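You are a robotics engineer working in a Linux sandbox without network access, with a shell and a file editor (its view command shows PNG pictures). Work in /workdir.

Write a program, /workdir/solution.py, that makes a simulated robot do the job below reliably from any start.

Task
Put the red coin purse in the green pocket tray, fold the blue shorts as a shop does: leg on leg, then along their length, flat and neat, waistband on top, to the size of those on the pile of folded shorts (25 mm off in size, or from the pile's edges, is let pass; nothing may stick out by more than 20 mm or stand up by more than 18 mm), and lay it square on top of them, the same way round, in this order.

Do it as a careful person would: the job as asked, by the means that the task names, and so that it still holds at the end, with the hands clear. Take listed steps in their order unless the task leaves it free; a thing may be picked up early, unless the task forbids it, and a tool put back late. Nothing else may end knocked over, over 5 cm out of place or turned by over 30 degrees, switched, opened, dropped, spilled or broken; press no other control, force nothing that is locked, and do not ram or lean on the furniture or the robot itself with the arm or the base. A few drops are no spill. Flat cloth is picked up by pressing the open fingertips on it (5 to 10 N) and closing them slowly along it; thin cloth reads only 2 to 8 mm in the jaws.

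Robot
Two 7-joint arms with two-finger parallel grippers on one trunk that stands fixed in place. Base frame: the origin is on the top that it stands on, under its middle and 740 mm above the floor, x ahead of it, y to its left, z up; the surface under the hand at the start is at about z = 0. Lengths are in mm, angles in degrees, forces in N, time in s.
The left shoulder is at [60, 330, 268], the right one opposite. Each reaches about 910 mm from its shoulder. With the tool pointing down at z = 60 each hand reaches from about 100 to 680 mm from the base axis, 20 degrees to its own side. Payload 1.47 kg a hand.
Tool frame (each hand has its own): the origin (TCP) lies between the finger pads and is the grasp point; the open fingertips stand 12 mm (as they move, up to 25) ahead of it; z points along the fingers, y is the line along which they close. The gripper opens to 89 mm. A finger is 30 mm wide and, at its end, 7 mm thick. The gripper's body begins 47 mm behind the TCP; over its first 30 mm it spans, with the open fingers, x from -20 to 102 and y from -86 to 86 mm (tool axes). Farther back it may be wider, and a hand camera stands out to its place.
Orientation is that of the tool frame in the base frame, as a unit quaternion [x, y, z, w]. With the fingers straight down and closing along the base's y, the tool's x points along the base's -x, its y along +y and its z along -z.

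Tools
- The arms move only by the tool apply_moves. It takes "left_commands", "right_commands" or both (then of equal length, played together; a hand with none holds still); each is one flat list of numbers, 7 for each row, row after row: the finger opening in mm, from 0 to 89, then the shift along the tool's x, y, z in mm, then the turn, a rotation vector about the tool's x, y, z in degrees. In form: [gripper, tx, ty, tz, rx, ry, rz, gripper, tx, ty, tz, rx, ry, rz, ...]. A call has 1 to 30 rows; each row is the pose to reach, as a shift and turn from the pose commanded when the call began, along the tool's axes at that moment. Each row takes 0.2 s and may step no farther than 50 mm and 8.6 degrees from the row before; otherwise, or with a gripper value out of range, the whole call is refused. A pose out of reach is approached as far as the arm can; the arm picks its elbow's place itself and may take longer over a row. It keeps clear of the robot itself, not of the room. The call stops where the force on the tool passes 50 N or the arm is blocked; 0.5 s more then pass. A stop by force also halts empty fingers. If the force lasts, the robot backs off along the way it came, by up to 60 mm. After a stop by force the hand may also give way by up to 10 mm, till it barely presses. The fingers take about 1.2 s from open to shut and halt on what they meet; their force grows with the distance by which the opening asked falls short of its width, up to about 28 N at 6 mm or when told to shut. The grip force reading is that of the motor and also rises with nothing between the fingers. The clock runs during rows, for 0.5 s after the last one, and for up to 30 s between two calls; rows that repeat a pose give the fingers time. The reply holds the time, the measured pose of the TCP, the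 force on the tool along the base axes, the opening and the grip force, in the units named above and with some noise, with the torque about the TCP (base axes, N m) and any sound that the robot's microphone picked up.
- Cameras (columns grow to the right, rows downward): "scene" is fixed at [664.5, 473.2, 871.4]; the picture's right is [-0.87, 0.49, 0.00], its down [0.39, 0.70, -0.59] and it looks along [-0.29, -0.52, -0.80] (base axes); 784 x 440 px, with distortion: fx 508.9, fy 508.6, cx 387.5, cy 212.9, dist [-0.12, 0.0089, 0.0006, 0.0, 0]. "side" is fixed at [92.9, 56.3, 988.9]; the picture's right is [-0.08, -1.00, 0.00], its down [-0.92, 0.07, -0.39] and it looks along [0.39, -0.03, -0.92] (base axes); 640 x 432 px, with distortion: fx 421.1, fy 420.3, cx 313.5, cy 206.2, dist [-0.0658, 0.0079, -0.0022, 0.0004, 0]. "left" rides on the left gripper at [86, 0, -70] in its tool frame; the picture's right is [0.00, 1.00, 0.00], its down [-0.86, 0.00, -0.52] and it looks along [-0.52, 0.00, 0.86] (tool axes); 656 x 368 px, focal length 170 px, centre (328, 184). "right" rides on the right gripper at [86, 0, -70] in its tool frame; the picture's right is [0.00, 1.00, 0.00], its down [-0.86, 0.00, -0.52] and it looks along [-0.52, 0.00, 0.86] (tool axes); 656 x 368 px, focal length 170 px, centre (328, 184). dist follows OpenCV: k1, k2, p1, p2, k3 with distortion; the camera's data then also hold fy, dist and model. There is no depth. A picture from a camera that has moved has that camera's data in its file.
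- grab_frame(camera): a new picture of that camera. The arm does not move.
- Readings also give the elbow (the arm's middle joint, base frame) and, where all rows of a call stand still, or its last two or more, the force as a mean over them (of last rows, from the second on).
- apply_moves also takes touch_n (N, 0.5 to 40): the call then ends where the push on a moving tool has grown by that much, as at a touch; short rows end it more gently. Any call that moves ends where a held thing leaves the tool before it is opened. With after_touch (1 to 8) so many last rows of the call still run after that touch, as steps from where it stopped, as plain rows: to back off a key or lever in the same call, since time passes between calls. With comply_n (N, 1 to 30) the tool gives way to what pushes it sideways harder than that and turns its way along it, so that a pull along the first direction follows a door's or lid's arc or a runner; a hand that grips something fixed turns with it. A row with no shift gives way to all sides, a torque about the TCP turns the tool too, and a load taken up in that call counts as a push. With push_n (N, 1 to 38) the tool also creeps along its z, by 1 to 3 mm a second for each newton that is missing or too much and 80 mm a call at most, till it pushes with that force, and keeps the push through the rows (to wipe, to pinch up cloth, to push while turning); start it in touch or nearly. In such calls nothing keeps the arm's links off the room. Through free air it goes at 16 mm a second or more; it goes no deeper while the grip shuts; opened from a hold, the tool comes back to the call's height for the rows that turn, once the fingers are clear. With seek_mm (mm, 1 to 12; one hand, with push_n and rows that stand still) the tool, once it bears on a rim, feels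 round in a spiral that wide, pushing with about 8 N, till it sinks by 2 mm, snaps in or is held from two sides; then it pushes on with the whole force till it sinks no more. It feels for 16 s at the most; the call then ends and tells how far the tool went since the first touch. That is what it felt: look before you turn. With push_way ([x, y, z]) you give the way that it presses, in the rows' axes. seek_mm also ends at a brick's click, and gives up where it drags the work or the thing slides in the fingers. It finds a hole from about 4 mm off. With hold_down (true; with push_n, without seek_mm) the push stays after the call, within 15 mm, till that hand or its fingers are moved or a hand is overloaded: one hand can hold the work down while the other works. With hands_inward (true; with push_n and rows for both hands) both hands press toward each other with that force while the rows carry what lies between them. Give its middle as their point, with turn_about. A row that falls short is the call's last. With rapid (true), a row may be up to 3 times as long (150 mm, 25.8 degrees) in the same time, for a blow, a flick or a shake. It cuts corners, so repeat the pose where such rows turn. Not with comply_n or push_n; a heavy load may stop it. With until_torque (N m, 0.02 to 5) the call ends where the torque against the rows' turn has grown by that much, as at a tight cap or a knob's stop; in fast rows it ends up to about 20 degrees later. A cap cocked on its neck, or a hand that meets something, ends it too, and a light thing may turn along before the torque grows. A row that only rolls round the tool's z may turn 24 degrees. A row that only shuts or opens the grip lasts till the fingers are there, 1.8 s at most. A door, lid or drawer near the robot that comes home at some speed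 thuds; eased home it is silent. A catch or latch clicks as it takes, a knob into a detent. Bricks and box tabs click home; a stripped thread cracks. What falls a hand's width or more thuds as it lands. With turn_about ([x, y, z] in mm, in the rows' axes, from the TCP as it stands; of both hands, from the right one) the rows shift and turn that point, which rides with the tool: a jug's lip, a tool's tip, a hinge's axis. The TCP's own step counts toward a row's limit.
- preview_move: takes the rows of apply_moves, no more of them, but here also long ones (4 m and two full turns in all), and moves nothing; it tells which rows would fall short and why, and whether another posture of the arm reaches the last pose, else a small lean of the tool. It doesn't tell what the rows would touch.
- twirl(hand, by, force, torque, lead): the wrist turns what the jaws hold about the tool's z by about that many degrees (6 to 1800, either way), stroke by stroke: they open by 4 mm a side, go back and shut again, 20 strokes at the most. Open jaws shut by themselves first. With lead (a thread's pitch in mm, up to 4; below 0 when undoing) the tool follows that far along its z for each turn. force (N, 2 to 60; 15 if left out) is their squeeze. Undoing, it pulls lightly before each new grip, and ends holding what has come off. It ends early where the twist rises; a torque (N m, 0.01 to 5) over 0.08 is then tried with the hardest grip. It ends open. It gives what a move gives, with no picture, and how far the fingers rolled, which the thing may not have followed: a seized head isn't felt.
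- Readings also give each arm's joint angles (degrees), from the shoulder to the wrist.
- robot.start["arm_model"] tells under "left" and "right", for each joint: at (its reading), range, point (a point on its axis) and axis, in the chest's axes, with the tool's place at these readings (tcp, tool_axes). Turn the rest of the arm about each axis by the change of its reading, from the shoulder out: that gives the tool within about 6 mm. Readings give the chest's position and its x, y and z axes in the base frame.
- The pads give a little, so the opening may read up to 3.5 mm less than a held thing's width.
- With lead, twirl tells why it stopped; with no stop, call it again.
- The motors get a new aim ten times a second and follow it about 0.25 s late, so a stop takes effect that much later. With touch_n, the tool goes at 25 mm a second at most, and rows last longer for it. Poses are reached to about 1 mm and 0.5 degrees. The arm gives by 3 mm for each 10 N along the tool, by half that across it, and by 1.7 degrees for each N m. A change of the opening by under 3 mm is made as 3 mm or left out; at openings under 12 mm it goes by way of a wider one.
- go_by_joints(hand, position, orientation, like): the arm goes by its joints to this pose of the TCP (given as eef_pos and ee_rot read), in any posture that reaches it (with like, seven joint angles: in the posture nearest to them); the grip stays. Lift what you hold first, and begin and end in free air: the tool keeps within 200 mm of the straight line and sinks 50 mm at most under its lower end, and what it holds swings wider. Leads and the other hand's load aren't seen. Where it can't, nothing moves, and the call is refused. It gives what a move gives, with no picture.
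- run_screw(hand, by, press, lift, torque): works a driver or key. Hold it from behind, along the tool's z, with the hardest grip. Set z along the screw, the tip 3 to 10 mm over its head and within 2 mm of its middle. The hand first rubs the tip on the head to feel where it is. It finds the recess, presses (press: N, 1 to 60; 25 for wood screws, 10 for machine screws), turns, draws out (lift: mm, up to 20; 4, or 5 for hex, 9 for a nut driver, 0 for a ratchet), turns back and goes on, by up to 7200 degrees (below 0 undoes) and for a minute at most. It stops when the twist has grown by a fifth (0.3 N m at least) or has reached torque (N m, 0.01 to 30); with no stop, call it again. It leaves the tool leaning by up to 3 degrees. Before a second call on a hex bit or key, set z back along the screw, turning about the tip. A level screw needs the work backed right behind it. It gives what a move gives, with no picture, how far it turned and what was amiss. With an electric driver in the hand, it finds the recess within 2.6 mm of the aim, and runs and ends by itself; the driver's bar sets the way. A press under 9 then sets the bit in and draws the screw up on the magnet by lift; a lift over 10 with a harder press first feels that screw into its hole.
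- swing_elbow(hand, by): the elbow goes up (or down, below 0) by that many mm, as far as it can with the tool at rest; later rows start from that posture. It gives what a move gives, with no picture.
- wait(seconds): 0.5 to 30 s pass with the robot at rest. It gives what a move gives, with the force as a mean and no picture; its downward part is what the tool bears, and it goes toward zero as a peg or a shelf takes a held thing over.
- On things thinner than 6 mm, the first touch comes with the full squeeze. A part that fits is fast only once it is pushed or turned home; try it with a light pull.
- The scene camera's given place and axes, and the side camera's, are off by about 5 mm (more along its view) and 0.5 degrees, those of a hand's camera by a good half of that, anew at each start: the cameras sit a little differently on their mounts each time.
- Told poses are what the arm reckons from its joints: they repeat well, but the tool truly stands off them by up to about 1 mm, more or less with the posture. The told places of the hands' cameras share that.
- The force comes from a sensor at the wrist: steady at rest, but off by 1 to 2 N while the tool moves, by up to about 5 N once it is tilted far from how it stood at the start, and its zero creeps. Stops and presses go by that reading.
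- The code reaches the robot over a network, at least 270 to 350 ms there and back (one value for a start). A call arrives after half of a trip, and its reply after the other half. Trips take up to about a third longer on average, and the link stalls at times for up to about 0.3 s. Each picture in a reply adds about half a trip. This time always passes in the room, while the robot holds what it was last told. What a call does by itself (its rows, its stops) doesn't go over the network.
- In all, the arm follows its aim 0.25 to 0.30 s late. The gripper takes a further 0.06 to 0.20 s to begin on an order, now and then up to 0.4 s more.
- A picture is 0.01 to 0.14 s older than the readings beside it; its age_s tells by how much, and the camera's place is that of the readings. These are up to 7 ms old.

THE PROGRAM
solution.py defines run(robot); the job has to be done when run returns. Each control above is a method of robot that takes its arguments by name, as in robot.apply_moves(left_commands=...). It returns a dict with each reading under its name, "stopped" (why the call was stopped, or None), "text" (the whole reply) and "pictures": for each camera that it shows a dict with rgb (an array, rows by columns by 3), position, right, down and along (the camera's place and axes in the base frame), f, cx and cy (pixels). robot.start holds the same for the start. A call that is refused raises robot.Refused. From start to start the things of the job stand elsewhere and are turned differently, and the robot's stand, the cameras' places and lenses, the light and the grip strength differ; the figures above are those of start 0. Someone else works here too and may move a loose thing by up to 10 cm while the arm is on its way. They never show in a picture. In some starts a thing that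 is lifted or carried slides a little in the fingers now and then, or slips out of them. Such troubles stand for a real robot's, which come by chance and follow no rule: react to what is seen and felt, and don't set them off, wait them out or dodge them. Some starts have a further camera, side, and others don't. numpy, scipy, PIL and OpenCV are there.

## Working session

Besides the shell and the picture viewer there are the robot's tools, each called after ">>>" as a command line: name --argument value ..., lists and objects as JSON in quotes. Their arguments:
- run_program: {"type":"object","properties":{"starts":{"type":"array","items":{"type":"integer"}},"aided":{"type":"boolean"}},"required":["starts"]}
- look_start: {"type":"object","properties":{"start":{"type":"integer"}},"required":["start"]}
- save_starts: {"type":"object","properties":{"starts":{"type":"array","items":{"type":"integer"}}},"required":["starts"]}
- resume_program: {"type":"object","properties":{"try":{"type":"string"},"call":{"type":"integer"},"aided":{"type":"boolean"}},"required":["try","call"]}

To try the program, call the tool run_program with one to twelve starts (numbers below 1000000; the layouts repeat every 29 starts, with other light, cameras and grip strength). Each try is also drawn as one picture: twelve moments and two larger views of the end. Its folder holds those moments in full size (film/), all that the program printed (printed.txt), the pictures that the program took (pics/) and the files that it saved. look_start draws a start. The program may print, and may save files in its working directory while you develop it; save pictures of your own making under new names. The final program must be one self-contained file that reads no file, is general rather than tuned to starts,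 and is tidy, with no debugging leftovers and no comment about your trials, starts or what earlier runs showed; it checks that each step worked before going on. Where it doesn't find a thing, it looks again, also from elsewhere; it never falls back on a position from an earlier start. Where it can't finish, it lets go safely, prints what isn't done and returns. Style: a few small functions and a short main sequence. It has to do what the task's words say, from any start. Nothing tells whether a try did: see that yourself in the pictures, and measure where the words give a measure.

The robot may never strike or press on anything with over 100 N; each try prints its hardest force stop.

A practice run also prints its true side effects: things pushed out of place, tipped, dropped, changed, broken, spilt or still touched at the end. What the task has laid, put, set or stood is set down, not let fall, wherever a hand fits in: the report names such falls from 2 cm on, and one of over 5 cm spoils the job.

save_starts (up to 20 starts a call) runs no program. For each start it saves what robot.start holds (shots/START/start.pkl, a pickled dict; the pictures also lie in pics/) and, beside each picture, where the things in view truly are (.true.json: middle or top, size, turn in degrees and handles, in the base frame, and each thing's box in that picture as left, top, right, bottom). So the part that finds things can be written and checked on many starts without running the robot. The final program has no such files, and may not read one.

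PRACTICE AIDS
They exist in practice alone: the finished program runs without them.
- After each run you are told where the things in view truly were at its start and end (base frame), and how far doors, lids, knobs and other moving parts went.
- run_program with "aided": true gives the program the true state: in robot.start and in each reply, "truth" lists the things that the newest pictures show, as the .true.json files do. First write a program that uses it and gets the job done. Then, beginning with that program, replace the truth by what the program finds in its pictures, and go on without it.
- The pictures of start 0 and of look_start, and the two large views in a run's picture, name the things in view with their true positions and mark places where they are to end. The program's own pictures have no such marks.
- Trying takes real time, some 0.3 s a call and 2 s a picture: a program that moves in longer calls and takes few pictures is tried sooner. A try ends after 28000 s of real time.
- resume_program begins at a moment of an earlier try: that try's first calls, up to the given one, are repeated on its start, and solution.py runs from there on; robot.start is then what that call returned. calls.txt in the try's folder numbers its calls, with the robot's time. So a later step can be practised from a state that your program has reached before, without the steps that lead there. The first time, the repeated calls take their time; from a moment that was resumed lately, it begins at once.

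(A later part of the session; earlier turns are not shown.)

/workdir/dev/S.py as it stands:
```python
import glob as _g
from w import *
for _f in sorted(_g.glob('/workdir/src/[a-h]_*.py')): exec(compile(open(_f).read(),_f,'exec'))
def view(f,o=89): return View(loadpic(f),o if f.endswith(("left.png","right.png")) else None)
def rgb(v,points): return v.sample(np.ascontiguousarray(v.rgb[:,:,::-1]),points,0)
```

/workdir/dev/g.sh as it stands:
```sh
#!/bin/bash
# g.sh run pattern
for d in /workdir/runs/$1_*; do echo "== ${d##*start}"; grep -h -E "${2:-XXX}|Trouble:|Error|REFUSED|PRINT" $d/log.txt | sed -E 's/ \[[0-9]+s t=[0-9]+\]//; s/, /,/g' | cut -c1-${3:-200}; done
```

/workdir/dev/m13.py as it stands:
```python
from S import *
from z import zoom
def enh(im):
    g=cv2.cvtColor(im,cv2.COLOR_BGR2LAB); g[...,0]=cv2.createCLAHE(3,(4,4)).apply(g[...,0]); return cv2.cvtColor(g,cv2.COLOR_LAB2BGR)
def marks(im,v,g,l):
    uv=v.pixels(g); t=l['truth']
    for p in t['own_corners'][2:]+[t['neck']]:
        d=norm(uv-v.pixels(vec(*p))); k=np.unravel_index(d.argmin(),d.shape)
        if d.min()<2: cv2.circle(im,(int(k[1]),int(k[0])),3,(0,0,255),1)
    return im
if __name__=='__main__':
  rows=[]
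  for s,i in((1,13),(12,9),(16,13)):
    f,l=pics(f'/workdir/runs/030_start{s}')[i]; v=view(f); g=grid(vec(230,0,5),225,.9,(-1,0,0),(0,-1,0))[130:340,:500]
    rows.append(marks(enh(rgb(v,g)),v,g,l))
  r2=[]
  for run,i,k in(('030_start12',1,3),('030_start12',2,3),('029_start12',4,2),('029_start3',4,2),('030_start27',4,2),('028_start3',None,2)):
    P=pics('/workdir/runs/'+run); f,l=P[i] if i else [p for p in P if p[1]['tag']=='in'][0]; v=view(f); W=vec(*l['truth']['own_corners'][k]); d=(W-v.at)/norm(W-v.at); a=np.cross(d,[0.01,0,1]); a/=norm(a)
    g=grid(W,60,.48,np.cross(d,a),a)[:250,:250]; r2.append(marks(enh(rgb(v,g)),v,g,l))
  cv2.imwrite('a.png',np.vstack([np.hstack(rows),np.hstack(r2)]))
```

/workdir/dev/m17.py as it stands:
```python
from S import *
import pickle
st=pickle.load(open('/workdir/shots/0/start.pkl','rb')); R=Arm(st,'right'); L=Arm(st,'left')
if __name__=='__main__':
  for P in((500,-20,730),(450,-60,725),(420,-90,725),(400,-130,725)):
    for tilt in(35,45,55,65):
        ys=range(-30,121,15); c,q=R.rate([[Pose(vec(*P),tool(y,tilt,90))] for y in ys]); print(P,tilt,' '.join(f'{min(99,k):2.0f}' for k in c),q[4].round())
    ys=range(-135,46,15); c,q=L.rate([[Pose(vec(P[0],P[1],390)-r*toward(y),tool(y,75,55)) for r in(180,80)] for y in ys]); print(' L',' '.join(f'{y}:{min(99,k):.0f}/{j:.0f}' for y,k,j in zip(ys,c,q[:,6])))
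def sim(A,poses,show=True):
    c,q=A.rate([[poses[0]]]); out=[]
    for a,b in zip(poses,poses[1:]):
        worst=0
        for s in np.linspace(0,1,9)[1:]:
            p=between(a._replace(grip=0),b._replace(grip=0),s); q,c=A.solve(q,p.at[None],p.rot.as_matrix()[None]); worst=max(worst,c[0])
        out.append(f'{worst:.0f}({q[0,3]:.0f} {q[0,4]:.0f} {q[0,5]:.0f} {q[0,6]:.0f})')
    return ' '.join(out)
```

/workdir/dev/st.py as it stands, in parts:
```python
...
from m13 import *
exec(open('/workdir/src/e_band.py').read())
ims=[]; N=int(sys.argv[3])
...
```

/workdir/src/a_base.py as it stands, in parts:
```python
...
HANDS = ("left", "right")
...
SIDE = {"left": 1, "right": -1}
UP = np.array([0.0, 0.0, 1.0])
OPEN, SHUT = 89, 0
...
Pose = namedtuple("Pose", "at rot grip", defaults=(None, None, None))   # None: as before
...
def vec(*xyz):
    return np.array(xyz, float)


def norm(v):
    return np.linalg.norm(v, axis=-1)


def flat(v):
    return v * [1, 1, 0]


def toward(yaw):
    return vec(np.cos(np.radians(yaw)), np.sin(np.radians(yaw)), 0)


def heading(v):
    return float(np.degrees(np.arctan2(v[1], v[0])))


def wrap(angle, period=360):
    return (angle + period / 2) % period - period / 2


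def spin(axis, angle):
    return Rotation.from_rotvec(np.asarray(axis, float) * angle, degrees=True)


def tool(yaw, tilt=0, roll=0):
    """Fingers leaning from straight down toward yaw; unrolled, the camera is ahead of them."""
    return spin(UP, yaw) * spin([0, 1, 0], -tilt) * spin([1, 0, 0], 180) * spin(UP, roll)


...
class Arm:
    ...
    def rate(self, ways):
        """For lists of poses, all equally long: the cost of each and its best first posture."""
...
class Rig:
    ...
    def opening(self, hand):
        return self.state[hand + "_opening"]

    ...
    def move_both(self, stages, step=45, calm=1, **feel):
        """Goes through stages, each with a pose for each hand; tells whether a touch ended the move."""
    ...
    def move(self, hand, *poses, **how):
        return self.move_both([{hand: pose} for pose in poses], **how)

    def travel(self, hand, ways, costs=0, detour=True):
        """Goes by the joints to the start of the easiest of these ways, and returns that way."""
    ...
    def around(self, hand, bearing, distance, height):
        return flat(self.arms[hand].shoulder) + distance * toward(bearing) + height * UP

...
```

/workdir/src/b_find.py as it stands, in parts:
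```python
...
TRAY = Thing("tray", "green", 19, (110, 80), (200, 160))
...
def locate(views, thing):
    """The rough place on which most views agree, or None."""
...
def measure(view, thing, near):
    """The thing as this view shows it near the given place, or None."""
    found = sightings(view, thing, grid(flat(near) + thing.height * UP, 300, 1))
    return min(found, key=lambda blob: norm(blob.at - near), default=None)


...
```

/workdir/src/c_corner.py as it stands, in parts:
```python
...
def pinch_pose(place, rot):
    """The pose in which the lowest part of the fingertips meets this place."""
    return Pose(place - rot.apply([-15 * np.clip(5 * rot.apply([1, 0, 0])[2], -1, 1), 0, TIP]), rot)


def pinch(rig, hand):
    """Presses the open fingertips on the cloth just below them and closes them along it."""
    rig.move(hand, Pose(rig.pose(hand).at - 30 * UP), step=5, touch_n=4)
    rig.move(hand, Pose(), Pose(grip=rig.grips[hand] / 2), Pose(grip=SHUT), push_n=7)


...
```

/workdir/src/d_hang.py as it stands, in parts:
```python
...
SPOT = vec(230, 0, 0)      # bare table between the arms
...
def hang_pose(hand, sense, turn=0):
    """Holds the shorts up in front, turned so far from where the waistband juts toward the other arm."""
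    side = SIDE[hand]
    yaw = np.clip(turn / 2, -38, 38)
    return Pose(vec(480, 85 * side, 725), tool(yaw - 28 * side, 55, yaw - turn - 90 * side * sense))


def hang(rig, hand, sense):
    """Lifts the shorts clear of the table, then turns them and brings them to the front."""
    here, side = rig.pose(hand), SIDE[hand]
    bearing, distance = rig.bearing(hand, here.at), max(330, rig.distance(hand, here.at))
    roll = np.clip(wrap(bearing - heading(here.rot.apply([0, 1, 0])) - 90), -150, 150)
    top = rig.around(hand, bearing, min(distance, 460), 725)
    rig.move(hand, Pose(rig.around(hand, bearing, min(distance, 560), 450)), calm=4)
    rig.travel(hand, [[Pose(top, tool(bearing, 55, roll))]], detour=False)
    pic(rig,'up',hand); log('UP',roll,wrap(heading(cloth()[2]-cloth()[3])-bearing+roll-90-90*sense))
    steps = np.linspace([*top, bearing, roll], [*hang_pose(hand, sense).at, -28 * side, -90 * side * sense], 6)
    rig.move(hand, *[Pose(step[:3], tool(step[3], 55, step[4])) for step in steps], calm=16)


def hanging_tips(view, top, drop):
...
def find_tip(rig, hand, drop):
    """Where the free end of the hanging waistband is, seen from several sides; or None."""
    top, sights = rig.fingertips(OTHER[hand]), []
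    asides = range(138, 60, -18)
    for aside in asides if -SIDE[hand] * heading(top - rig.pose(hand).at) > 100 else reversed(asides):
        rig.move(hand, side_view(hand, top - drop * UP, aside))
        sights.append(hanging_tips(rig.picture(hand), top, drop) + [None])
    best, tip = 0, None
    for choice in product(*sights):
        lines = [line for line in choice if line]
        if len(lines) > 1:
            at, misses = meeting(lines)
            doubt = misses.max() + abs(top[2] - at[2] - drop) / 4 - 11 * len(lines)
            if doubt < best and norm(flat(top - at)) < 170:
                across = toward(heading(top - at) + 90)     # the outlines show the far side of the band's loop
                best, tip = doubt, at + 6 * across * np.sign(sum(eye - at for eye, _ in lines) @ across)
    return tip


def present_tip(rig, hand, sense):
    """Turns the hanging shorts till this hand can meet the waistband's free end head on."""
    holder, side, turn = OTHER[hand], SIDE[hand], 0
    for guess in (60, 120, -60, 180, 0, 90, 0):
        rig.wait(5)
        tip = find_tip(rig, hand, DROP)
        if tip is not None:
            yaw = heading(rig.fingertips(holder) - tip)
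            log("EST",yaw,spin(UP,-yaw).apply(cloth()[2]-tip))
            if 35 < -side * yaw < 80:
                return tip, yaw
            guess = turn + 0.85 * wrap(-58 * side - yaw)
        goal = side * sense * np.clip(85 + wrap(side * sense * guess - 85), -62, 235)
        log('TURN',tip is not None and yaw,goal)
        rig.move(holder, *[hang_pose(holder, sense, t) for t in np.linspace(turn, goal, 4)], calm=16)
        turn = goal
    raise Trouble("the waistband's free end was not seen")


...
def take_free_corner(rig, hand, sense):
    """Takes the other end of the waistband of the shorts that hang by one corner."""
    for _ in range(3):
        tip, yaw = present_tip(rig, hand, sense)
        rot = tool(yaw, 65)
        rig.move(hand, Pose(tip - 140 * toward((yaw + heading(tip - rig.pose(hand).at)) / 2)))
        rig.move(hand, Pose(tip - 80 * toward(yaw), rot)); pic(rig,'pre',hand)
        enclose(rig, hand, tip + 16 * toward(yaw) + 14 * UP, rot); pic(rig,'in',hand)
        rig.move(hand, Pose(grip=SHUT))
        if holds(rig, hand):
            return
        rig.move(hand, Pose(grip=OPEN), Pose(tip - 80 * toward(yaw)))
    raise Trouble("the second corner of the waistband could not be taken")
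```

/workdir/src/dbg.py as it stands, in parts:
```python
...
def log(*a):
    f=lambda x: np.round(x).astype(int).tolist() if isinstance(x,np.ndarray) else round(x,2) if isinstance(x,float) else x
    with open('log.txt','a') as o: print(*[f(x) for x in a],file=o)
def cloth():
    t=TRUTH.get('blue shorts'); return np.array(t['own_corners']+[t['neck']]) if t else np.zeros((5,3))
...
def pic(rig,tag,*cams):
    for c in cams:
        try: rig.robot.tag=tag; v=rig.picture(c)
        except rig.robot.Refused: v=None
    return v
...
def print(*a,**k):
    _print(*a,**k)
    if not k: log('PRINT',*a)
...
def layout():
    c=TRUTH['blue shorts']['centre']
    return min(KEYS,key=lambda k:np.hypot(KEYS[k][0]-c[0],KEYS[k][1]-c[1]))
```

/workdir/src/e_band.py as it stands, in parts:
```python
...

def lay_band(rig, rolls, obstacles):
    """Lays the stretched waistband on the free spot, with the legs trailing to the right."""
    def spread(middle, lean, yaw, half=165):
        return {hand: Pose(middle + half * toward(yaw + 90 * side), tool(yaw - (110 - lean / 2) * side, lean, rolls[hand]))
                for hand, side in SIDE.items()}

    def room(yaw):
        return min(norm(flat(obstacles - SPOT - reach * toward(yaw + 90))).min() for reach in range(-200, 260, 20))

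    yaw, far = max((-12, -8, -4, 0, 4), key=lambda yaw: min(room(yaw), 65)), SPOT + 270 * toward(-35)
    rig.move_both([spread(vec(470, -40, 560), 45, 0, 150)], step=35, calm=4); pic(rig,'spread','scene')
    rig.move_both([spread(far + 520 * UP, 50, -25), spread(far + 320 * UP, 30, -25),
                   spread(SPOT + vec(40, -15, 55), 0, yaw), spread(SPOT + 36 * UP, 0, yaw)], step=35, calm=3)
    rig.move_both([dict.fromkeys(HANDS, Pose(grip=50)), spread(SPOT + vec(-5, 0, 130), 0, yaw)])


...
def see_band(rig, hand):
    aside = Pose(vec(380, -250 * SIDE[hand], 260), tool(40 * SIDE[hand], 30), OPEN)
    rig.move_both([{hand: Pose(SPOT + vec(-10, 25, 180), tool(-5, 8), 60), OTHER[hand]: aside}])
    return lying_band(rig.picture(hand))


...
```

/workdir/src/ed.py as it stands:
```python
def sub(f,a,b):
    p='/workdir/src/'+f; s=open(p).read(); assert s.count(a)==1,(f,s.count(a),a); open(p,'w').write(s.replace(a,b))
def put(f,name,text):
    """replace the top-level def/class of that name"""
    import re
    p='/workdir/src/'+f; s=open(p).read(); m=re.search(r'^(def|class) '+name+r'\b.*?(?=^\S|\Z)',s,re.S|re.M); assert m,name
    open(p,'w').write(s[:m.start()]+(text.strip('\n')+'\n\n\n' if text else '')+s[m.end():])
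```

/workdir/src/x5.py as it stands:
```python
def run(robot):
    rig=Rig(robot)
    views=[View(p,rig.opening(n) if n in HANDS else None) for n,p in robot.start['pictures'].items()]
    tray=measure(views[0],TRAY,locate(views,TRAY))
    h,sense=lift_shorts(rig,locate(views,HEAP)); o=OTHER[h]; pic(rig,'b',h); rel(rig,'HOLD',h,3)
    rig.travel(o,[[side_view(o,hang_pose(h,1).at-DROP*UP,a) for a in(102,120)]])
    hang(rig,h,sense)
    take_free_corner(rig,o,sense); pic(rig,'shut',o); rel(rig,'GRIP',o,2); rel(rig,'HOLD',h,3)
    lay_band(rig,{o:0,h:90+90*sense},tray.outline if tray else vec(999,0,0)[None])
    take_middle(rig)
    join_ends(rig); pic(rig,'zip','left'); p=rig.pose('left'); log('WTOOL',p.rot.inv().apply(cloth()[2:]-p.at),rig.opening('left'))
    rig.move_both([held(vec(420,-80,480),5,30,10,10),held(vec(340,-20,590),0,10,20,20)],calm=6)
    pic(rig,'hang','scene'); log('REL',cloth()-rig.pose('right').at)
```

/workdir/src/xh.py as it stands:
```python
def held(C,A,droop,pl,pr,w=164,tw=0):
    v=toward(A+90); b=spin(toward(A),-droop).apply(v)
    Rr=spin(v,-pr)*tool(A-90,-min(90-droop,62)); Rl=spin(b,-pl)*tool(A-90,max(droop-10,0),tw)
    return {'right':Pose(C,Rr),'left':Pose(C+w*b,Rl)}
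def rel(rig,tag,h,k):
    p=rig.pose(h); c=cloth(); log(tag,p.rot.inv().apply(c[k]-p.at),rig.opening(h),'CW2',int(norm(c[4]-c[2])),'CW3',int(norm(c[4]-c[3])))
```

View /workdir/dev/a.png

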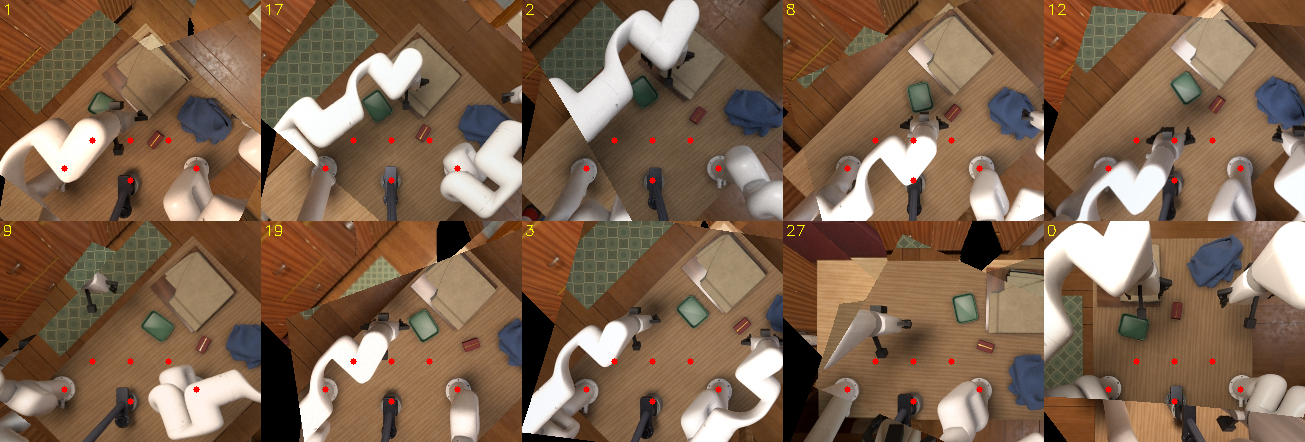

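```bash
cd /workdir/src; python3 - <<'E'
from ed import *
put('d_hang.py','hang','''
def hang(rig, hand, sense):
    """Lifts the shorts clear of the table, then turns them and brings them to the front."""
    here, side = rig.pose(hand), SIDE[hand]
    bearing, distance = rig.bearing(hand, here.at), max(330, rig.distance(hand, here.at))
    roll = np.clip(wrap(bearing - heading(here.rot.apply([0, 1, 0])) - 90), -150, 150)
    rig.move(hand, Pose(rig.around(hand, bearing, min(distance, 560), 450)), calm=4)
    tops = [[Pose(rig.around(hand, bearing, min(distance, 460) + out, height), tool(bearing, 55, roll))]
            for out, height in ((0, 725), (-30, 700), (20, 660), (-30, 600))]
    top = rig.travel(hand, tops, [0, 5, 10, 15], False)[0].at
    steps = np.linspace([*top[:2], 725, bearing, roll], [*hang_pose(hand, sense).at, -28 * side, -90 * side * sense], 6)
    rig.move(hand, *[Pose(step[:3], tool(step[3], 55, step[4])) for step in steps], calm=16)
''')
put('e_band.py','lay_band','''
def lay_band(rig, rolls, obstacles):
    """Lays the shorts down, hems first, so that the stretched waistband comes to lie on the free spot."""
    def spread(ahead, height, lean, half=168):
        return {hand: Pose(SPOT + spin(UP, yaw).apply([ahead, half * side, height]),
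                           tool(yaw - (110 - lean) * side, lean, rolls[hand])) for hand, side in SIDE.items()}

    def room(yaw):
        return min(norm(flat(obstacles - SPOT - reach * toward(yaw + 90))).min() for reach in range(-200, 260, 20))

    yaw = max((-12, -8, -4, 0, 4), key=lambda yaw: min(room(yaw), 65))
    rig.move_both([spread(250, 580, 45, 155), spread(330, 540, 50, 160)], step=35, calm=6); pic(rig,'spread','scene')
    rig.move_both([spread(260, 330, 30), spread(40, 60, 0), spread(0, 34, 0)], step=30, calm=3)
    rig.move_both([dict.fromkeys(HANDS, Pose(grip=40)), spread(0, 40, 0, 195), spread(0, 130, 0, 195)])
''')
put('e_band.py','take_middle','''
def take_middle(rig, gap):
    """Pinches the middle of the lying waistband, which folds leg on leg when it is lifted."""
    band = see_band(rig, "right")
    log('BAND',band.middle,band.offset,band.yaw,spin(UP,-band.yaw).apply(cloth()[2:]-band.middle))
    pose = pinch_pose(band.middle + 20 * toward(band.yaw) + 14 * UP, tool(band.yaw))
    rig.move("right", Pose(pose.at + 40 * UP, pose.rot, gap), pose)
    pinch(rig, "right")
    return band
''')
put('e_band.py','join_ends','''
def join_ends(rig, band):
    """Lifts the waistband by its middle and takes both its ends, with their edges against the palm."""
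    def fork(ahead, below, tilt=78):
        return Pose(top + ahead * toward(yaw) - below * UP, tool(yaw - 15, tilt))

    top, yaw = band.middle + 270 * toward(band.yaw) + 330 * UP, band.yaw - 10
    rig.move_both([{"right": Pose(band.middle + 60 * toward(band.yaw) + 150 * UP), "left": Pose(vec(330, 260, 230), tool(-50, 60))},
                   {"right": Pose(top, tool(yaw)), "left": Pose(vec(320, 200, 200), fork(0, 0).rot)}], calm=4)
    rig.move("left", fork(-150, 150)); pic(rig,'tent','left'); log('TENT',spin(UP,-yaw).apply(cloth()[2:]-top),rig.opening('right'))
    rig.move("left", fork(-100, 125), fork(-40, 125), fork(-25, 160), fork(15, 165), step=20)
    rig.move("left", Pose(grip=SHUT))
''')
s=open('d_hang.py').read().replace("; pic(rig,'pre',hand)","").replace("; pic(rig,'in',hand)","").replace("at + 6 * across","at + 12 * across"); open('d_hang.py','w').write(s)
sub('x5.py',"    take_middle(rig)\n    join_ends(rig);","    gap=(44,60,80)[layout()%3]; band=take_middle(rig,gap); log('GAP',gap)\n    join_ends(rig,band);")
sub('x5.py',"; pic(rig,'b',h); rel(rig,'HOLD',h,3)","; t0=vec(*TRUTH['green pocket tray']['centre'])")
sub('x5.py',"; rel(rig,'HOLD',h,3)","")
sub('x5.py',"cloth()-rig.pose('right').at)","cloth()-rig.pose('right').at,'tray',vec(*TRUTH['green pocket tray']['centre'])-t0)")
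sub('xh.py',"Pose(C+w*b,Rl)","Pose(C+w*b+Rl.apply(35*UP),Rl)")
E
./mk x5.py; cd ../dev; python3 - <<'E'
from m17 import *
for yaw in(-12,0):
  sp=lambda side,roll,a,h,lean,half=168:Pose(SPOT+spin(UP,yaw).apply([a,half*side,h]),tool(yaw-(110-lean)*side,lean,roll))
  K=((250,580,45,155),(330,540,50,160),(260,330,30),(0,34,0),(0,40,0,195),(0,130,0,195))
  print(sim(R,[hang_pose('right',1)]+[sp(-1,180,*k) for k in K])); print(sim(L,[Pose(vec(450,30,360),tool(-58,65))]+[sp(1,0,*k) for k in K]))
  top=vec(200,0,0)+270*toward(yaw)+330*UP; f=lambda a,b:Pose(top+a*toward(yaw-10)-b*UP,tool(yaw-25,78))
  print(sim(L,[Pose(vec(380,250,260),tool(-40,30)),Pose(vec(330,260,230),tool(-50,60)),Pose(vec(320,200,200),f(0,0).rot),f(-150,150),f(15,165)]))
E
```

```text
1(102 37 79 127) 2(107 42 65 121) 1(132 32 65 102) 17(180 19 27 121) 583(181 24 35 115) 476(176 21 67 113)
3(81 18 78 -51) 4(82 19 65 -53) 4(108 20 66 -81) 3(169 -36 28 -58) 3(170 -41 32 -61) 3(164 -39 63 -57)
649(181 36 47 -84) 5070(181 140 -3 -175) 3159(169 175 44 -175) 2940(139 175 46 -175)
1(92 40 82 120) 1(95 44 69 116) 1(120 33 67 96) 3(176 15 25 104) 14(179 17 29 98) 13(172 14 58 98)
2(94 1 71 -35) 2(97 13 58 -45) 2(121 5 59 -63) 3(174 -36 29 -43) 9(177 -40 34 -46) 7(171 -34 66 -44)
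649(181 36 47 -84) 5764(181 80 178 129) 8611(181 175 -23 102) 8505(173 175 32 149)
```

```bash
cd /workdir/src; python3 - <<'E'
from ed import *
put('e_band.py','lay_band','''
def lay_band(rig, rolls):
    """Lays the shorts down, hems first, so that the stretched waistband comes to lie on the free spot."""
    def spread(ahead, height, lean, half=168):
        return {hand: Pose(SPOT + vec(ahead, half * side, height), tool((lean - 110) * side, lean, rolls[hand]))
                for hand, side in SIDE.items()}

    rig.move_both([spread(250, 580, 45, 155), spread(330, 540, 50, 160)], step=35, calm=6); pic(rig,'spread','scene')
    rig.move_both([spread(260, 330, 30), spread(40, 60, 0), spread(0, 34, 0)], step=30, calm=3)
    rig.move_both([dict.fromkeys(HANDS, Pose(grip=40)), spread(3, 40, 0, 188), spread(3, 130, 0, 188)])
''')
sub('e_band.py','''    rig.move_both([{"right": Pose(band.middle + 60 * toward(band.yaw) + 150 * UP), "left": Pose(vec(330, 260, 230), tool(-50, 60))},
                   {"right": Pose(top, tool(yaw)), "left": Pose(vec(320, 200, 200), fork(0, 0).rot)}], calm=4)
    rig.move("left", fork(-150, 150));''','''    rig.move("right", Pose(band.middle + 60 * toward(band.yaw) + 150 * UP), Pose(top, tool(yaw)), calm=4)
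    rig.move("left", Pose(vec(335, 110, 220), tool(-35, 50)), fork(-140, 140));''')
sub('e_band.py','tool(yaw - 15, tilt)','tool(yaw - 12, tilt)')
sub('x5.py',",tray.outline if tray else vec(999,0,0)[None]","")
sub('x5.py',"    tray=measure(views[0],TRAY,locate(views,TRAY))\n","")
E
./mk x5.py; cd ../dev; python3 - <<'E'
from m17 import *
for yaw in(-8,0,8):
 for t in(70,78):
  top=vec(200,0,0)+270*toward(yaw)+330*UP; f=lambda a,b:Pose(top+a*toward(yaw-10)-b*UP,tool(yaw-22,t))
  print(sim(L,[Pose(vec(380,250,260),tool(-40,30)),Pose(vec(335,110,220),tool(-35,50)),f(-140,140),f(-40,125),f(15,165)]))
E
```

```text
257(181 -14 -3 16) 192(173 4 -43 62) 26(157 -7 -49 59) 86(145 -10 -54 70)
257(181 -14 -3 16) 281(173 17 -49 68) 49(157 4 -57 63) 100(145 4 -59 72)
257(181 -14 -3 16) 221(174 -15 -29 87) 12(160 -18 -43 80) 86(149 -16 -50 88)
257(181 -14 -3 16) 306(175 -7 -31 96) 15(161 -8 -48 89) 90(150 -5 -53 96)
257(181 -14 -3 16) 253(173 -32 -13 103) 5(162 -29 -36 96) 73(153 -24 -46 102)
257(181 -14 -3 16) 333(173 -29 -15 114) 15(163 -23 -40 107) 73(154 -17 -47 114)
```

```bash
cd /workdir/dev; python3 - <<'E'
from m17 import *
for top in(vec(470,0,330),vec(500,-30,340),vec(470,-60,340)):
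 for yaw in(0,-20,-40):
  for t in(60,75):
   f=lambda a,b:Pose(top+a*toward(yaw)-b*UP,tool(yaw,t)); W=[f(-135,130),f(-40,125),f(15,165)]; c,q=L.rate([W])
   print(top,yaw,t,int(c[0]),q[0].astype(int),sim(L,[Pose(vec(380,250,260),tool(-40,30)),Pose(vec(375,110,230),tool(-35,35))]+W))
E
```

```text
[470.   0. 330.] 0 60 2 [ 89 -11 -16 148 -81  59 130] 1(165 -6 19 4) 4(149 -76 49 128) 4(141 -89 44 127) 4(134 -102 46 134)
[470.   0. 330.] 0 75 21 [ 90  -3 -11 149 -90  72 144] 1(165 -6 19 4) 24(149 -87 66 144) 13(143 -104 63 144) 6(138 -118 72 145)
[470.   0. 330.] -20 60 2 [  66  -29  -13  163 -108   35  126] 1(165 -6 19 4) 5(172 -42 -21 87) 5(156 -38 -31 82) 68(146 -35 -40 88)
[470.   0. 330.] -20 75 9 [  27  -28   35  165 -122   37  158] 1(165 -6 19 4) 9(176 -16 -33 94) 10(161 -16 -45 91) 82(150 -13 -49 99)
[470.   0. 330.] -40 60 14 [ 83 -21 -39 179  17 -44 -21] 1(165 -6 19 4) 18(180 -6 -43 1) 8(161 -4 -41 2) 1(150 -3 -46 2)
[470.   0. 330.] -40 75 22 [ 146  -38 -107  176    4  -85  -36] 1(165 -6 19 4) 27(177 -4 -85 -1) 11(161 -3 -72 0) 1(148 -2 -73 0)
[500. -30. 340.] 0 60 2 [ 87  -5 -18 140 -81  56 127] 1(165 -6 19 4) 4(141 -79 52 127) 4(132 -90 46 124) 4(126 -101 47 129)
[500. -30. 340.] 0 75 2 [ 88   0 -12 142 -92  69 141] 1(165 -6 19 4) 5(142 -93 70 142) 5(135 -107 66 139) 6(130 -118 70 141)
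[500. -30. 340.] -20 60 2 [  65  -20  -13  155 -110   33  127] 1(165 -6 19 4) 5(163 -42 -22 87) 10(147 -41 -28 84) 71(136 -39 -35 91)
[500. -30. 340.] -20 75 3 [ 44  18  28 157  53 -78 -10] 1(165 -6 19 4) 5(169 -12 -34 87) 38(153 -14 -42 85) 98(141 -12 -44 93)
[500. -30. 340.] -40 60 0 [ 49 -11 -11 171   0 -40  -2] 1(165 -6 19 4) 1(172 -4 -41 2) 1(153 -2 -37 1) 1(142 -1 -40 -0)
[500. -30. 340.] -40 75 0 [ 59  12 -22 170  -3 -76   4] 1(165 -6 19 4) 3(171 -2 -77 -1) 1(153 -1 -66 -1) 1(140 -1 -66 -1)
[470. -60. 340.] 0 60 2 [ 94  -1 -18 136 -76  60 127] 1(165 -6 19 4) 4(137 -76 59 127) 4(130 -86 52 124) 4(125 -96 51 129)
[470. -60. 340.] 0 75 29 [ 94   4 -13 137 -86  71 140] 1(165 -6 19 4) 32(138 -90 78 141) 21(133 -102 71 138) 5(128 -113 73 140)
[470. -60. 340.] -20 60 2 [  76  -18  -14  153 -102   39  126] 1(165 -6 19 4) 5(156 -67 -13 115) 6(143 -58 -25 107) 71(134 -50 -33 109)
[470. -60. 340.] -20 75 4 [  69  -14    0  157 -116   54  146] 1(165 -6 19 4) 5(165 -26 -24 102) 29(151 -25 -35 100) 71(141 -22 -39 107)
[470. -60. 340.] -40 60 0 [ 60 -10  -5 171  20 -41  -8] 1(165 -6 19 4) 2(172 8 -40 4) 3(153 16 -38 -9) 3(141 19 -42 -18)
[470. -60. 340.] -40 75 0 [ 67  11 -16 170  10 -76   3] 1(165 -6 19 4) 5(170 13 -78 -5) 2(153 11 -67 -9) 2(140 9 -68 -14)
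```

```bash
cd /workdir/src; python3 - <<'E'
from ed import *
put('e_band.py','join_ends','''
def join_ends(rig, band):
    """Lifts the waistband by its middle and takes both its ends, with their edges against the palm."""
    def fork(ahead, below):
        return Pose(top + vec(ahead, 0, -below), tool(0, 76))

    top = band.middle + vec(295, 0, 330)
    rig.move("right", Pose(band.middle + vec(60, 0, 150)), Pose(top, tool(0)), calm=4)
    rig.move("left", Pose(vec(375, 110, 230), tool(-20, 30)), fork(-140, 135)); pic(rig,'tent','left'); log('TENT',cloth()[2:]-top,rig.opening('right'))
    rig.move("left", fork(-100, 125), fork(-45, 125), fork(-35, 160), fork(15, 165), step=20)
    rig.move("left", Pose(grip=SHUT))
''')
s=open('d_hang.py').read().replace("""            log("EST",yaw,spin(UP,-yaw).apply(cloth()[2]-tip))\n""","""            log("est",yaw,spin(UP,-yaw).apply(cloth()[2]-tip))\n"""); open('d_hang.py','w').write(s)
E
./mk x5.py
```

```text
(no output)
```

>>> run_program --starts '[12,0,17,16,1,2,9,19,20]' --aided true

```text
start 12: the program ran to its end; ended at 120 s after 49 calls; force stops 0; side effects: din shorts is still touched; picture: runs/064_start12/film.png
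truly, at the start (base frame, mm): red coin purse middle [381.0, -217.0, 10.0], turned 143.0 degrees; din dish top [463.0, -66.0, 4.0], turned 125.0 degrees; blue shorts middle [375.0, -540.0, 34.0], its own corners (two of the hem, then the upper outer ends) [[389.0, -584.0, 1.0], [496.0, -511.0, 1.0], [442.0, -422.0, 5.0], [302.0, -475.0, 2.0]], the middle of its top edge [429.0, -484.0, 1.0], 18% lying open; green pocket tray middle [463.0, -66.0, 11.0], turned 125.0 degrees; folded beige shorts middle [666.0, -202.0, 30.0], turned 48.0 degrees; folded grey shorts middle [688.0, -206.0, 14.0], turned 46.0 degrees; linen board middle [670.0, -201.0, 3.0], turned 47.0 degrees
truly, at the end (base frame, mm): red coin purse middle [377.0, -222.0, 10.0], turned 151.0 degrees; din dish top [463.0, -65.0, 4.0], turned 125.0 degrees; blue shorts middle [354.0, 90.0, 361.0], its own corners (two of the hem, then the upper outer ends) [[333.0, 192.0, 153.0], [387.0, 136.0, 68.0], [347.0, 161.0, 544.0], [324.0, 171.0, 561.0]], the middle of its top edge [332.0, -10.0, 604.0], 9% lying open

start 0: the program ran to its end; ended at 36 s after 18 calls; force stops 0; side effects: din shorts is still touched; picture: runs/064_start0/film.png
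truly, at the start (base frame, mm): red coin purse middle [443.0, -11.0, 10.0], turned 171.0 degrees; din dish top [364.0, 203.0, 4.0], turned 165.0 degrees; blue shorts middle [676.0, -215.0, 34.0], its own corners (two of the hem, then the upper outer ends) [[723.0, -214.0, 1.0], [683.0, -90.0, 1.0], [582.0, -116.0, 5.0], [592.0, -266.0, 2.0]], the middle of its top edge [638.0, -146.0, 1.0], 18% lying open; green pocket tray middle [364.0, 203.0, 11.0], turned 165.0 degrees; folded beige shorts middle [619.0, 225.0, 30.0], turned 91.0 degrees; folded grey shorts middle [638.0, 239.0, 14.0], turned 88.0 degrees; linen board middle [621.0, 229.0, 3.0], turned 90.0 degrees
truly, at the end (base frame, mm): red coin purse middle [443.0, -11.0, 10.0], turned 171.0 degrees; din dish top [364.0, 203.0, 4.0], turned 165.0 degrees; blue shorts middle [632.0, -232.0, 130.0], its own corners (two of the hem, then the upper outer ends) [[607.0, -281.0, 1.0], [687.0, -86.0, 2.0], [507.0, -183.0, 63.0], [593.0, -252.0, 431.0]], the middle of its top edge [550.0, -229.0, 242.0], 16% lying open; folded beige shorts middle [619.0, 225.0, 30.0], turned 91.0 degrees; folded grey shorts middle [638.0, 239.0, 14.0], turned 88.0 degrees; linen board middle [621.0, 229.0, 3.0], turned 90.0 degrees; green pocket tray middle [364.0, 203.0, 11.0], turned 165.0 degrees

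start 17: the program ran to its end; ended at 169 s after 74 calls; force stops 0; side effects: din shorts is still touched; picture: runs/064_start17/film.png
truly, at the start (base frame, mm): red coin purse middle [237.0, -163.0, 10.0], turned 149.0 degrees; din dish top [370.0, 65.0, 4.0], turned 125.0 degrees; blue shorts middle [262.0, -485.0, 34.0], its own corners (two of the hem, then the upper outer ends) [[292.0, -520.0, 1.0], [362.0, -411.0, 1.0], [278.0, -350.0, 5.0], [169.0, -453.0, 2.0]], the middle of its top edge [291.0, -412.0, 1.0], 18% lying open; folded beige shorts middle [519.0, -139.0, 30.0], turned 48.0 degrees; green pocket tray middle [370.0, 65.0, 11.0], turned 125.0 degrees; folded grey shorts middle [541.0, -143.0, 14.0], turned 45.0 degrees; linen board middle [524.0, -138.0, 3.0], turned 46.0 degrees
truly, at the end (base frame, mm): red coin purse middle [237.0, -163.0, 10.0], turned 149.0 degrees; din dish top [375.0, 58.0, 4.0], turned 129.0 degrees; blue shorts middle [353.0, 93.0, 455.0], its own corners (two of the hem, then the upper outer ends) [[389.0, -5.0, 214.0], [418.0, 229.0, 264.0], [347.0, 177.0, 582.0], [332.0, 164.0, 538.0]], the middle of its top edge [333.0, -1.0, 598.0], 14% lying open

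start 16: the program ran to its end; ended at 142 s after 61 calls; force stops 0; side effects: din shorts is still touched; picture: runs/064_start16/film.png
truly, at the start (base frame, mm): red coin purse middle [479.0, 297.0, 10.0], turned -145.0 degrees; din dish top [238.0, 429.0, 4.0], turned -135.0 degrees; blue shorts middle [772.0, 303.0, 34.0], its own corners (two of the hem, then the upper outer ends) [[809.0, 332.0, 1.0], [702.0, 406.0, 1.0], [638.0, 324.0, 5.0], [737.0, 212.0, 2.0]], the middle of its top edge [701.0, 334.0, 1.0], 18% lying open; folded beige shorts middle [422.0, 592.0, 30.0], turned 139.0 degrees; folded grey shorts middle [425.0, 613.0, 14.0], turned 136.0 degrees; linen board middle [420.0, 596.0, 3.0], turned 137.0 degrees; green pocket tray middle [238.0, 429.0, 11.0], turned -135.0 degrees
truly, at the end (base frame, mm): red coin purse middle [479.0, 297.0, 10.0], turned -145.0 degrees; din dish top [238.0, 429.0, 4.0], turned -135.0 degrees; blue shorts middle [348.0, 137.0, 414.0], its own corners (two of the hem, then the upper outer ends) [[294.0, 244.0, 211.0], [381.0, 202.0, 121.0], [353.0, 142.0, 506.0], [320.0, 158.0, 568.0]], the middle of its top edge [333.0, -14.0, 609.0], 12% lying open

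start 1: the program ran to its end; ended at 16 s after 10 calls; force stops 0; side effects: none; picture: runs/064_start1/film.png
truly, at the start (base frame, mm): red coin purse middle [208.0, -128.0, 10.0], turned 142.0 degrees; din dish top [370.0, 121.0, 4.0], turned 149.0 degrees; blue shorts middle [295.0, -381.0, 34.0], its own corners (two of the hem, then the upper outer ends) [[320.0, -421.0, 1.0], [405.0, -323.0, 1.0], [331.0, -250.0, 6.0], [208.0, -336.0, 2.0]], the middle of its top edge [334.0, -313.0, 1.0], 18% lying open; folded beige shorts middle [517.0, -83.0, 30.0], turned 44.0 degrees; folded grey shorts middle [539.0, -88.0, 14.0], turned 41.0 degrees; linen board middle [522.0, -82.0, 3.0], turned 43.0 degrees; green pocket tray middle [370.0, 121.0, 11.0], turned 149.0 degrees
truly, at the end (base frame, mm): red coin purse middle [208.0, -128.0, 10.0], turned 142.0 degrees; din dish top [370.0, 121.0, 4.0], turned 149.0 degrees; blue shorts middle [295.0, -381.0, 34.0], its own corners (two of the hem, then the upper outer ends) [[320.0, -421.0, 1.0], [405.0, -323.0, 1.0], [331.0, -250.0, 6.0], [208.0, -336.0, 2.0]], the middle of its top edge [334.0, -313.0, 1.0], 18% lying open

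start 2: the program ran to its end; ended at 224 s after 103 calls; force stops 0; side effects: din shorts is still touched; picture: runs/064_start2/film.png
truly, at the start (base frame, mm): red coin purse middle [323.0, -221.0, 10.0], turned 144.0 degrees; din dish top [438.0, 50.0, 4.0], turned 126.0 degrees; blue shorts middle [325.0, -497.0, 34.0], its own corners (two of the hem, then the upper outer ends) [[351.0, -536.0, 1.0], [434.0, -436.0, 1.0], [357.0, -365.0, 5.0], [237.0, -455.0, 2.0]], the middle of its top edge [362.0, -428.0, 1.0], 18% lying open; green pocket tray middle [438.0, 50.0, 11.0], turned 126.0 degrees; folded beige shorts middle [599.0, -144.0, 30.0], turned 50.0 degrees; folded grey shorts middle [620.0, -147.0, 14.0], turned 48.0 degrees; linen board middle [604.0, -142.0, 3.0], turned 49.0 degrees
truly, at the end (base frame, mm): red coin purse middle [323.0, -221.0, 10.0], turned 144.0 degrees; din dish top [438.0, 50.0, 4.0], turned 126.0 degrees; blue shorts middle [504.0, -69.0, 382.0], its own corners (two of the hem, then the upper outer ends) [[585.0, -114.0, 266.0], [432.0, -95.0, 41.0], [462.0, -159.0, 349.0], [498.0, -83.0, 715.0]], the middle of its top edge [509.0, -131.0, 532.0], 11% lying open; green pocket tray middle [438.0, 50.0, 11.0], turned 126.0 degrees

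start 9: the program ran to its end; ended at 143 s after 62 calls; force stops 0; side effects: din shorts is still touched; picture: runs/064_start9/film.png
truly, at the start (base frame, mm): red coin purse middle [280.0, -371.0, 10.0], turned 152.0 degrees; din dish top [370.0, -146.0, 4.0], turned 143.0 degrees; blue shorts middle [264.0, -629.0, 34.0], its own corners (two of the hem, then the upper outer ends) [[294.0, -665.0, 1.0], [364.0, -555.0, 1.0], [279.0, -494.0, 5.0], [171.0, -597.0, 2.0]], the middle of its top edge [292.0, -556.0, 1.0], 18% lying open; green pocket tray middle [370.0, -146.0, 11.0], turned 143.0 degrees
truly, at the end (base frame, mm): red coin purse middle [280.0, -371.0, 10.0], turned 152.0 degrees; din dish top [370.0, -146.0, 4.0], turned 143.0 degrees; blue shorts middle [356.0, 104.0, 441.0], its own corners (two of the hem, then the upper outer ends) [[328.0, 171.0, 468.0], [321.0, 237.0, 189.0], [344.0, 150.0, 548.0], [328.0, 167.0, 506.0]], the middle of its top edge [335.0, 12.0, 592.0], 10% lying open

start 19: the program ran to its end; ended at 124 s after 50 calls; force stops 0; side effects: din shorts is still touched; picture: runs/064_start19/film.png
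truly, at the start (base frame, mm): red coin purse middle [289.0, -393.0, 10.0], turned 109.0 degrees; din dish top [383.0, -159.0, 4.0], turned 123.0 degrees; blue shorts middle [270.0, -654.0, 34.0], its own corners (two of the hem, then the upper outer ends) [[280.0, -700.0, 1.0], [394.0, -636.0, 1.0], [348.0, -543.0, 5.0], [203.0, -583.0, 2.0]], the middle of its top edge [330.0, -604.0, 1.0], 18% lying open; green pocket tray middle [383.0, -159.0, 11.0], turned 123.0 degrees; folded beige shorts middle [571.0, -310.0, 30.0], turned 46.0 degrees; folded grey shorts middle [595.0, -313.0, 14.0], turned 43.0 degrees; linen board middle [576.0, -309.0, 3.0], turned 45.0 degrees
truly, at the end (base frame, mm): red coin purse middle [289.0, -393.0, 10.0], turned 109.0 degrees; din dish top [383.0, -159.0, 4.0], turned 123.0 degrees; blue shorts middle [357.0, 96.0, 365.0], its own corners (two of the hem, then the upper outer ends) [[304.0, 156.0, 170.0], [391.0, 178.0, 83.0], [338.0, 173.0, 562.0], [332.0, 142.0, 569.0]], the middle of its top edge [335.0, -7.0, 607.0], 8% lying open

start 20: the program ran to its end; ended at 150 s after 70 calls; force stops 0; side effects: din shorts is still touched; picture: runs/064_start20/film.png
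truly, at the start (base frame, mm): red coin purse middle [322.0, -308.0, 10.0], turned 124.0 degrees; din dish top [377.0, -142.0, 4.0], turned 143.0 degrees; blue shorts middle [304.0, -615.0, 34.0], its own corners (two of the hem, then the upper outer ends) [[320.0, -659.0, 1.0], [424.0, -581.0, 1.0], [367.0, -494.0, 5.0], [229.0, -552.0, 2.0]], the middle of its top edge [357.0, -557.0, 1.0], 18% lying open; green pocket tray middle [377.0, -142.0, 11.0], turned 143.0 degrees; folded beige shorts middle [596.0, -276.0, 30.0], turned 43.0 degrees; folded grey shorts middle [617.0, -283.0, 14.0], turned 41.0 degrees; linen board middle [600.0, -275.0, 3.0], turned 42.0 degrees
truly, at the end (base frame, mm): red coin purse middle [322.0, -308.0, 10.0], turned 124.0 degrees; din dish top [377.0, -142.0, 4.0], turned 143.0 degrees; blue shorts middle [531.0, -28.0, 95.0], its own corners (two of the hem, then the upper outer ends) [[521.0, -146.0, 38.0], [574.0, 36.0, -193.0], [463.0, -12.0, 140.0], [473.0, -44.0, 165.0]], the middle of its top edge [487.0, -9.0, 329.0], 15% lying open; green pocket tray middle [377.0, -142.0, 11.0], turned 143.0 degrees; folded beige shorts middle [596.0, -276.0, 30.0], turned 43.0 degrees; linen board middle [600.0, -275.0, 3.0], turned 42.0 degrees; folded grey shorts middle [617.0, -283.0, 14.0], turned 41.0 degrees
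```

```bash
cd /workdir/dev; ./g.sh 064 "^(BAND|GAP|TENT|WTOOL|REL|TURN) |!" 150; python3 st.py '064_*' see_band,tent,zip 170 9
```

```text
== 0
#15 hang REFUSED it found no way there; nothing moved right [516,-268,725] [-5,-18,8,77,6,66,28]
#16 hang REFUSED it found no way there; nothing moved right [486,-272,700] [-22,-29,16,89,20,65,19]
#17 hang REFUSED it found no way there; nothing moved right [536,-265,660] [-6,-24,9,95,8,54,26]
#18 hang REFUSED it found no way there; nothing moved right [486,-272,600] [-16,-39,13,115,21,49,17]
<run_path>.Trouble: the right arm found no way
== 1
#6 pick_corner REFUSED it found no way there; nothing moved right [164,-334,138] [4,-56,50,171,7,87,128]
#7 pick_corner REFUSED it found no way there; nothing moved right [163,-355,138] [-12,-59,-28,172,-7,87,-140]
#9 pick_corner REFUSED it found no way there; nothing moved right [164,-334,138] [4,-56,50,171,7,87,128]
#10 pick_corner REFUSED it found no way there; nothing moved right [163,-355,138] [-12,-59,-28,172,-7,87,-140]
<run_path>.Trouble: the right arm found no way
== 12
BAND [223,14,0] -1 4.54 [[14,185,13],[-16,-175,16],[-1,0,2]]
GAP 80
TENT [[-41,7,-178],[-32,-27,-188],[-15,-3,2]] 8.1
WTOOL [[-25,-4,-13],[-33,15,-35],[154,2,-69]] 7.2
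REL [[-22,204,-436],[33,154,-522],[9,176,-46],[-14,186,-29],[-6,5,14]] tray [0,1,0]
== 16
TURN 9.93 40.86
BAND [205,-18,0] 1 -4.55 [[-2,-187,9],[-4,183,14],[-1,1,6]]
GAP 80
TENT [[-30,-54,-176],[-50,-27,-168],[-20,2,3]] 5.9
WTOOL [[-2,3,24],[-21,12,-46],[153,-2,-75]] 10.5
REL [[-41,258,-380],[48,218,-468],[16,156,-84],[-17,172,-22],[-5,0,19]] tray [0,0,0]
== 17
TURN -106.8 41.48
TURN -95.04 62.0
BAND [215,-25,0] 5 8.03 [[2,202,6],[-5,-168,31],[-3,6,2]]
GAP 80
TENT [[-91,25,-173],[-65,-14,-164],[-13,-2,-12]] 7.9
WTOOL [[-38,-12,-53],[-24,15,-13],[142,1,-63]] 9.6
REL [[58,-2,-378],[70,238,-329],[9,192,-9],[-6,179,-53],[-5,14,7]] tray [5,-7,0]
== 19
BAND [218,4,0] 7 4.78 [[-3,203,7],[-7,-166,7],[-3,9,2]]
GAP 80
TENT [[-46,-13,-187],[-34,-25,-157],[-19,3,-4]] 6.0
WTOOL [[-38,0,-33],[-4,6,-41],[148,-4,-71]] 6.4
REL [[-42,179,-419],[36,196,-507],[-1,189,-28],[-7,158,-21],[-4,10,17]] tray [0,0,0]
== 2
TURN -125.25 57.16
TURN -100.1 62.0
TURN -96.35 62.0
TURN -98.08 -235.0
TURN False -0.0
TURN -146.59 62.0
TURN -105.32 -235.0
<run_path>.Trouble: the waistband's free end was not seen
== 20
TURN -81.45 19.93
TURN -84.53 42.48
BAND [211,-12,0] 8 9.29 [[0,200,7],[-3,-163,19],[-2,9,2]]
GAP 80
TENT [[-45,6,-189],[-37,-26,-164],[-19,3,-1]] 8.0
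      ! ["left hand out of reach,approached as far as the arm can: row 10 (row 10: the arm would meet the robot's body; short by 14.0 mm and 0.0 degre
<run_path>.Trouble: a hand could not reach its place
== 9
TURN -86.31 24.06
BAND [183,-4,0] 43 14.64 [[39,172,28],[1,-183,7],[5,-17,8]]
GAP 60
TENT [[-40,1,-165],[-54,-55,-182],[-17,-2,-22]] 8.1
WTOOL [[-17,0,-19],[-41,11,18],[128,4,-65]] 8.4
REL [[-9,186,-121],[-16,248,-401],[7,165,-41],[-9,182,-83],[-2,27,3]] tray [0,0,0]
```

View /workdir/dev/a.png

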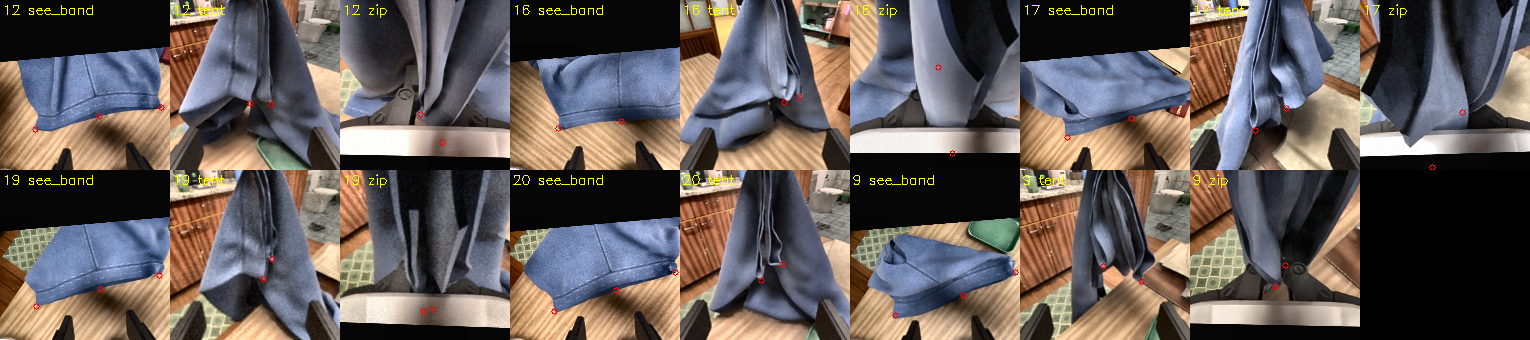

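```bash
cd /workdir/dev; for r in 059_start0 064_start0; do grep -E "^#(11|14|15) " ../runs/$r/log.txt | cut -c1-120; done; grep -E "join_ends" ../runs/064_start20/log.txt | tail -2 | cut -c1-130;  grep -h -E "^(est|GRIP)" ../runs/064_start{17,9,20,19,12,16}/log.txt | tr -d ' ' | tr '\n' ' '; python3 st.py '064_*' spread 250 6
```

```text
#11 [39s t=26] pinch R(603 -256 30) o=2.5 F(-2 -0 7) q(-5 27 18 126 -110 33 135) 
#14 [64s t=33] run* L(547 118 376) o=88.8 F(0 0 0) q(3 2 -6 123 92 84 -125) 
#15 [75s t=36] hang R(598 -256 450) o=2.5 F(-0 0 -2) q(-3 -12 18 109 -30 51 53) 
#11 [47s t=26] pinch R(602 -256 30) o=2.5 F(-2 1 6) q(19 40 10 124 69 -41 -27) 
#14 [97s t=34] hang R(600 -255 449) o=2.5 F(-0 1 -2) q(6 22 27 60 135 -73 -125) 
#15 hang REFUSED it found no way there; nothing moved right [516, -268, 725] [-5, -18, 8, 77, 6, 66, 28]
#70 [504s t=149] join_ends L(490 -12 168) o=88.8 F(-3 2 4) q(-52 -69 93 130 -92 1 167) 
  File "solution.py", line 740, in join_ends
est-106.8[18,31,-11] est-95.04[-7,-7,5] est-66.01[-5,-2,2] GRIP[-21,0,-6]4.0CW2192CW3183 est-86.31[-19,21,19] est-70.19[-15,23,25] GRIP[-7,2,-20]7.1CW2190CW3191 est-81.45[-23,36,24] est-84.53[-15,3,15] est-60.42[-6,9,16] GRIP[-12,1,-17]2.8CW2193CW3184 est-77.09[-17,39,10] GRIP[-21,0,-9]3.2CW2190CW3192 est-60.34[-2,-15,-5] GRIP[-24,-5,10]3.6CW2188CW3192 est9.93[-8,-6,3] est62.92[-4,14,-3] GRIP[-34,2,-17]3.5CW2195CW3191 
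```

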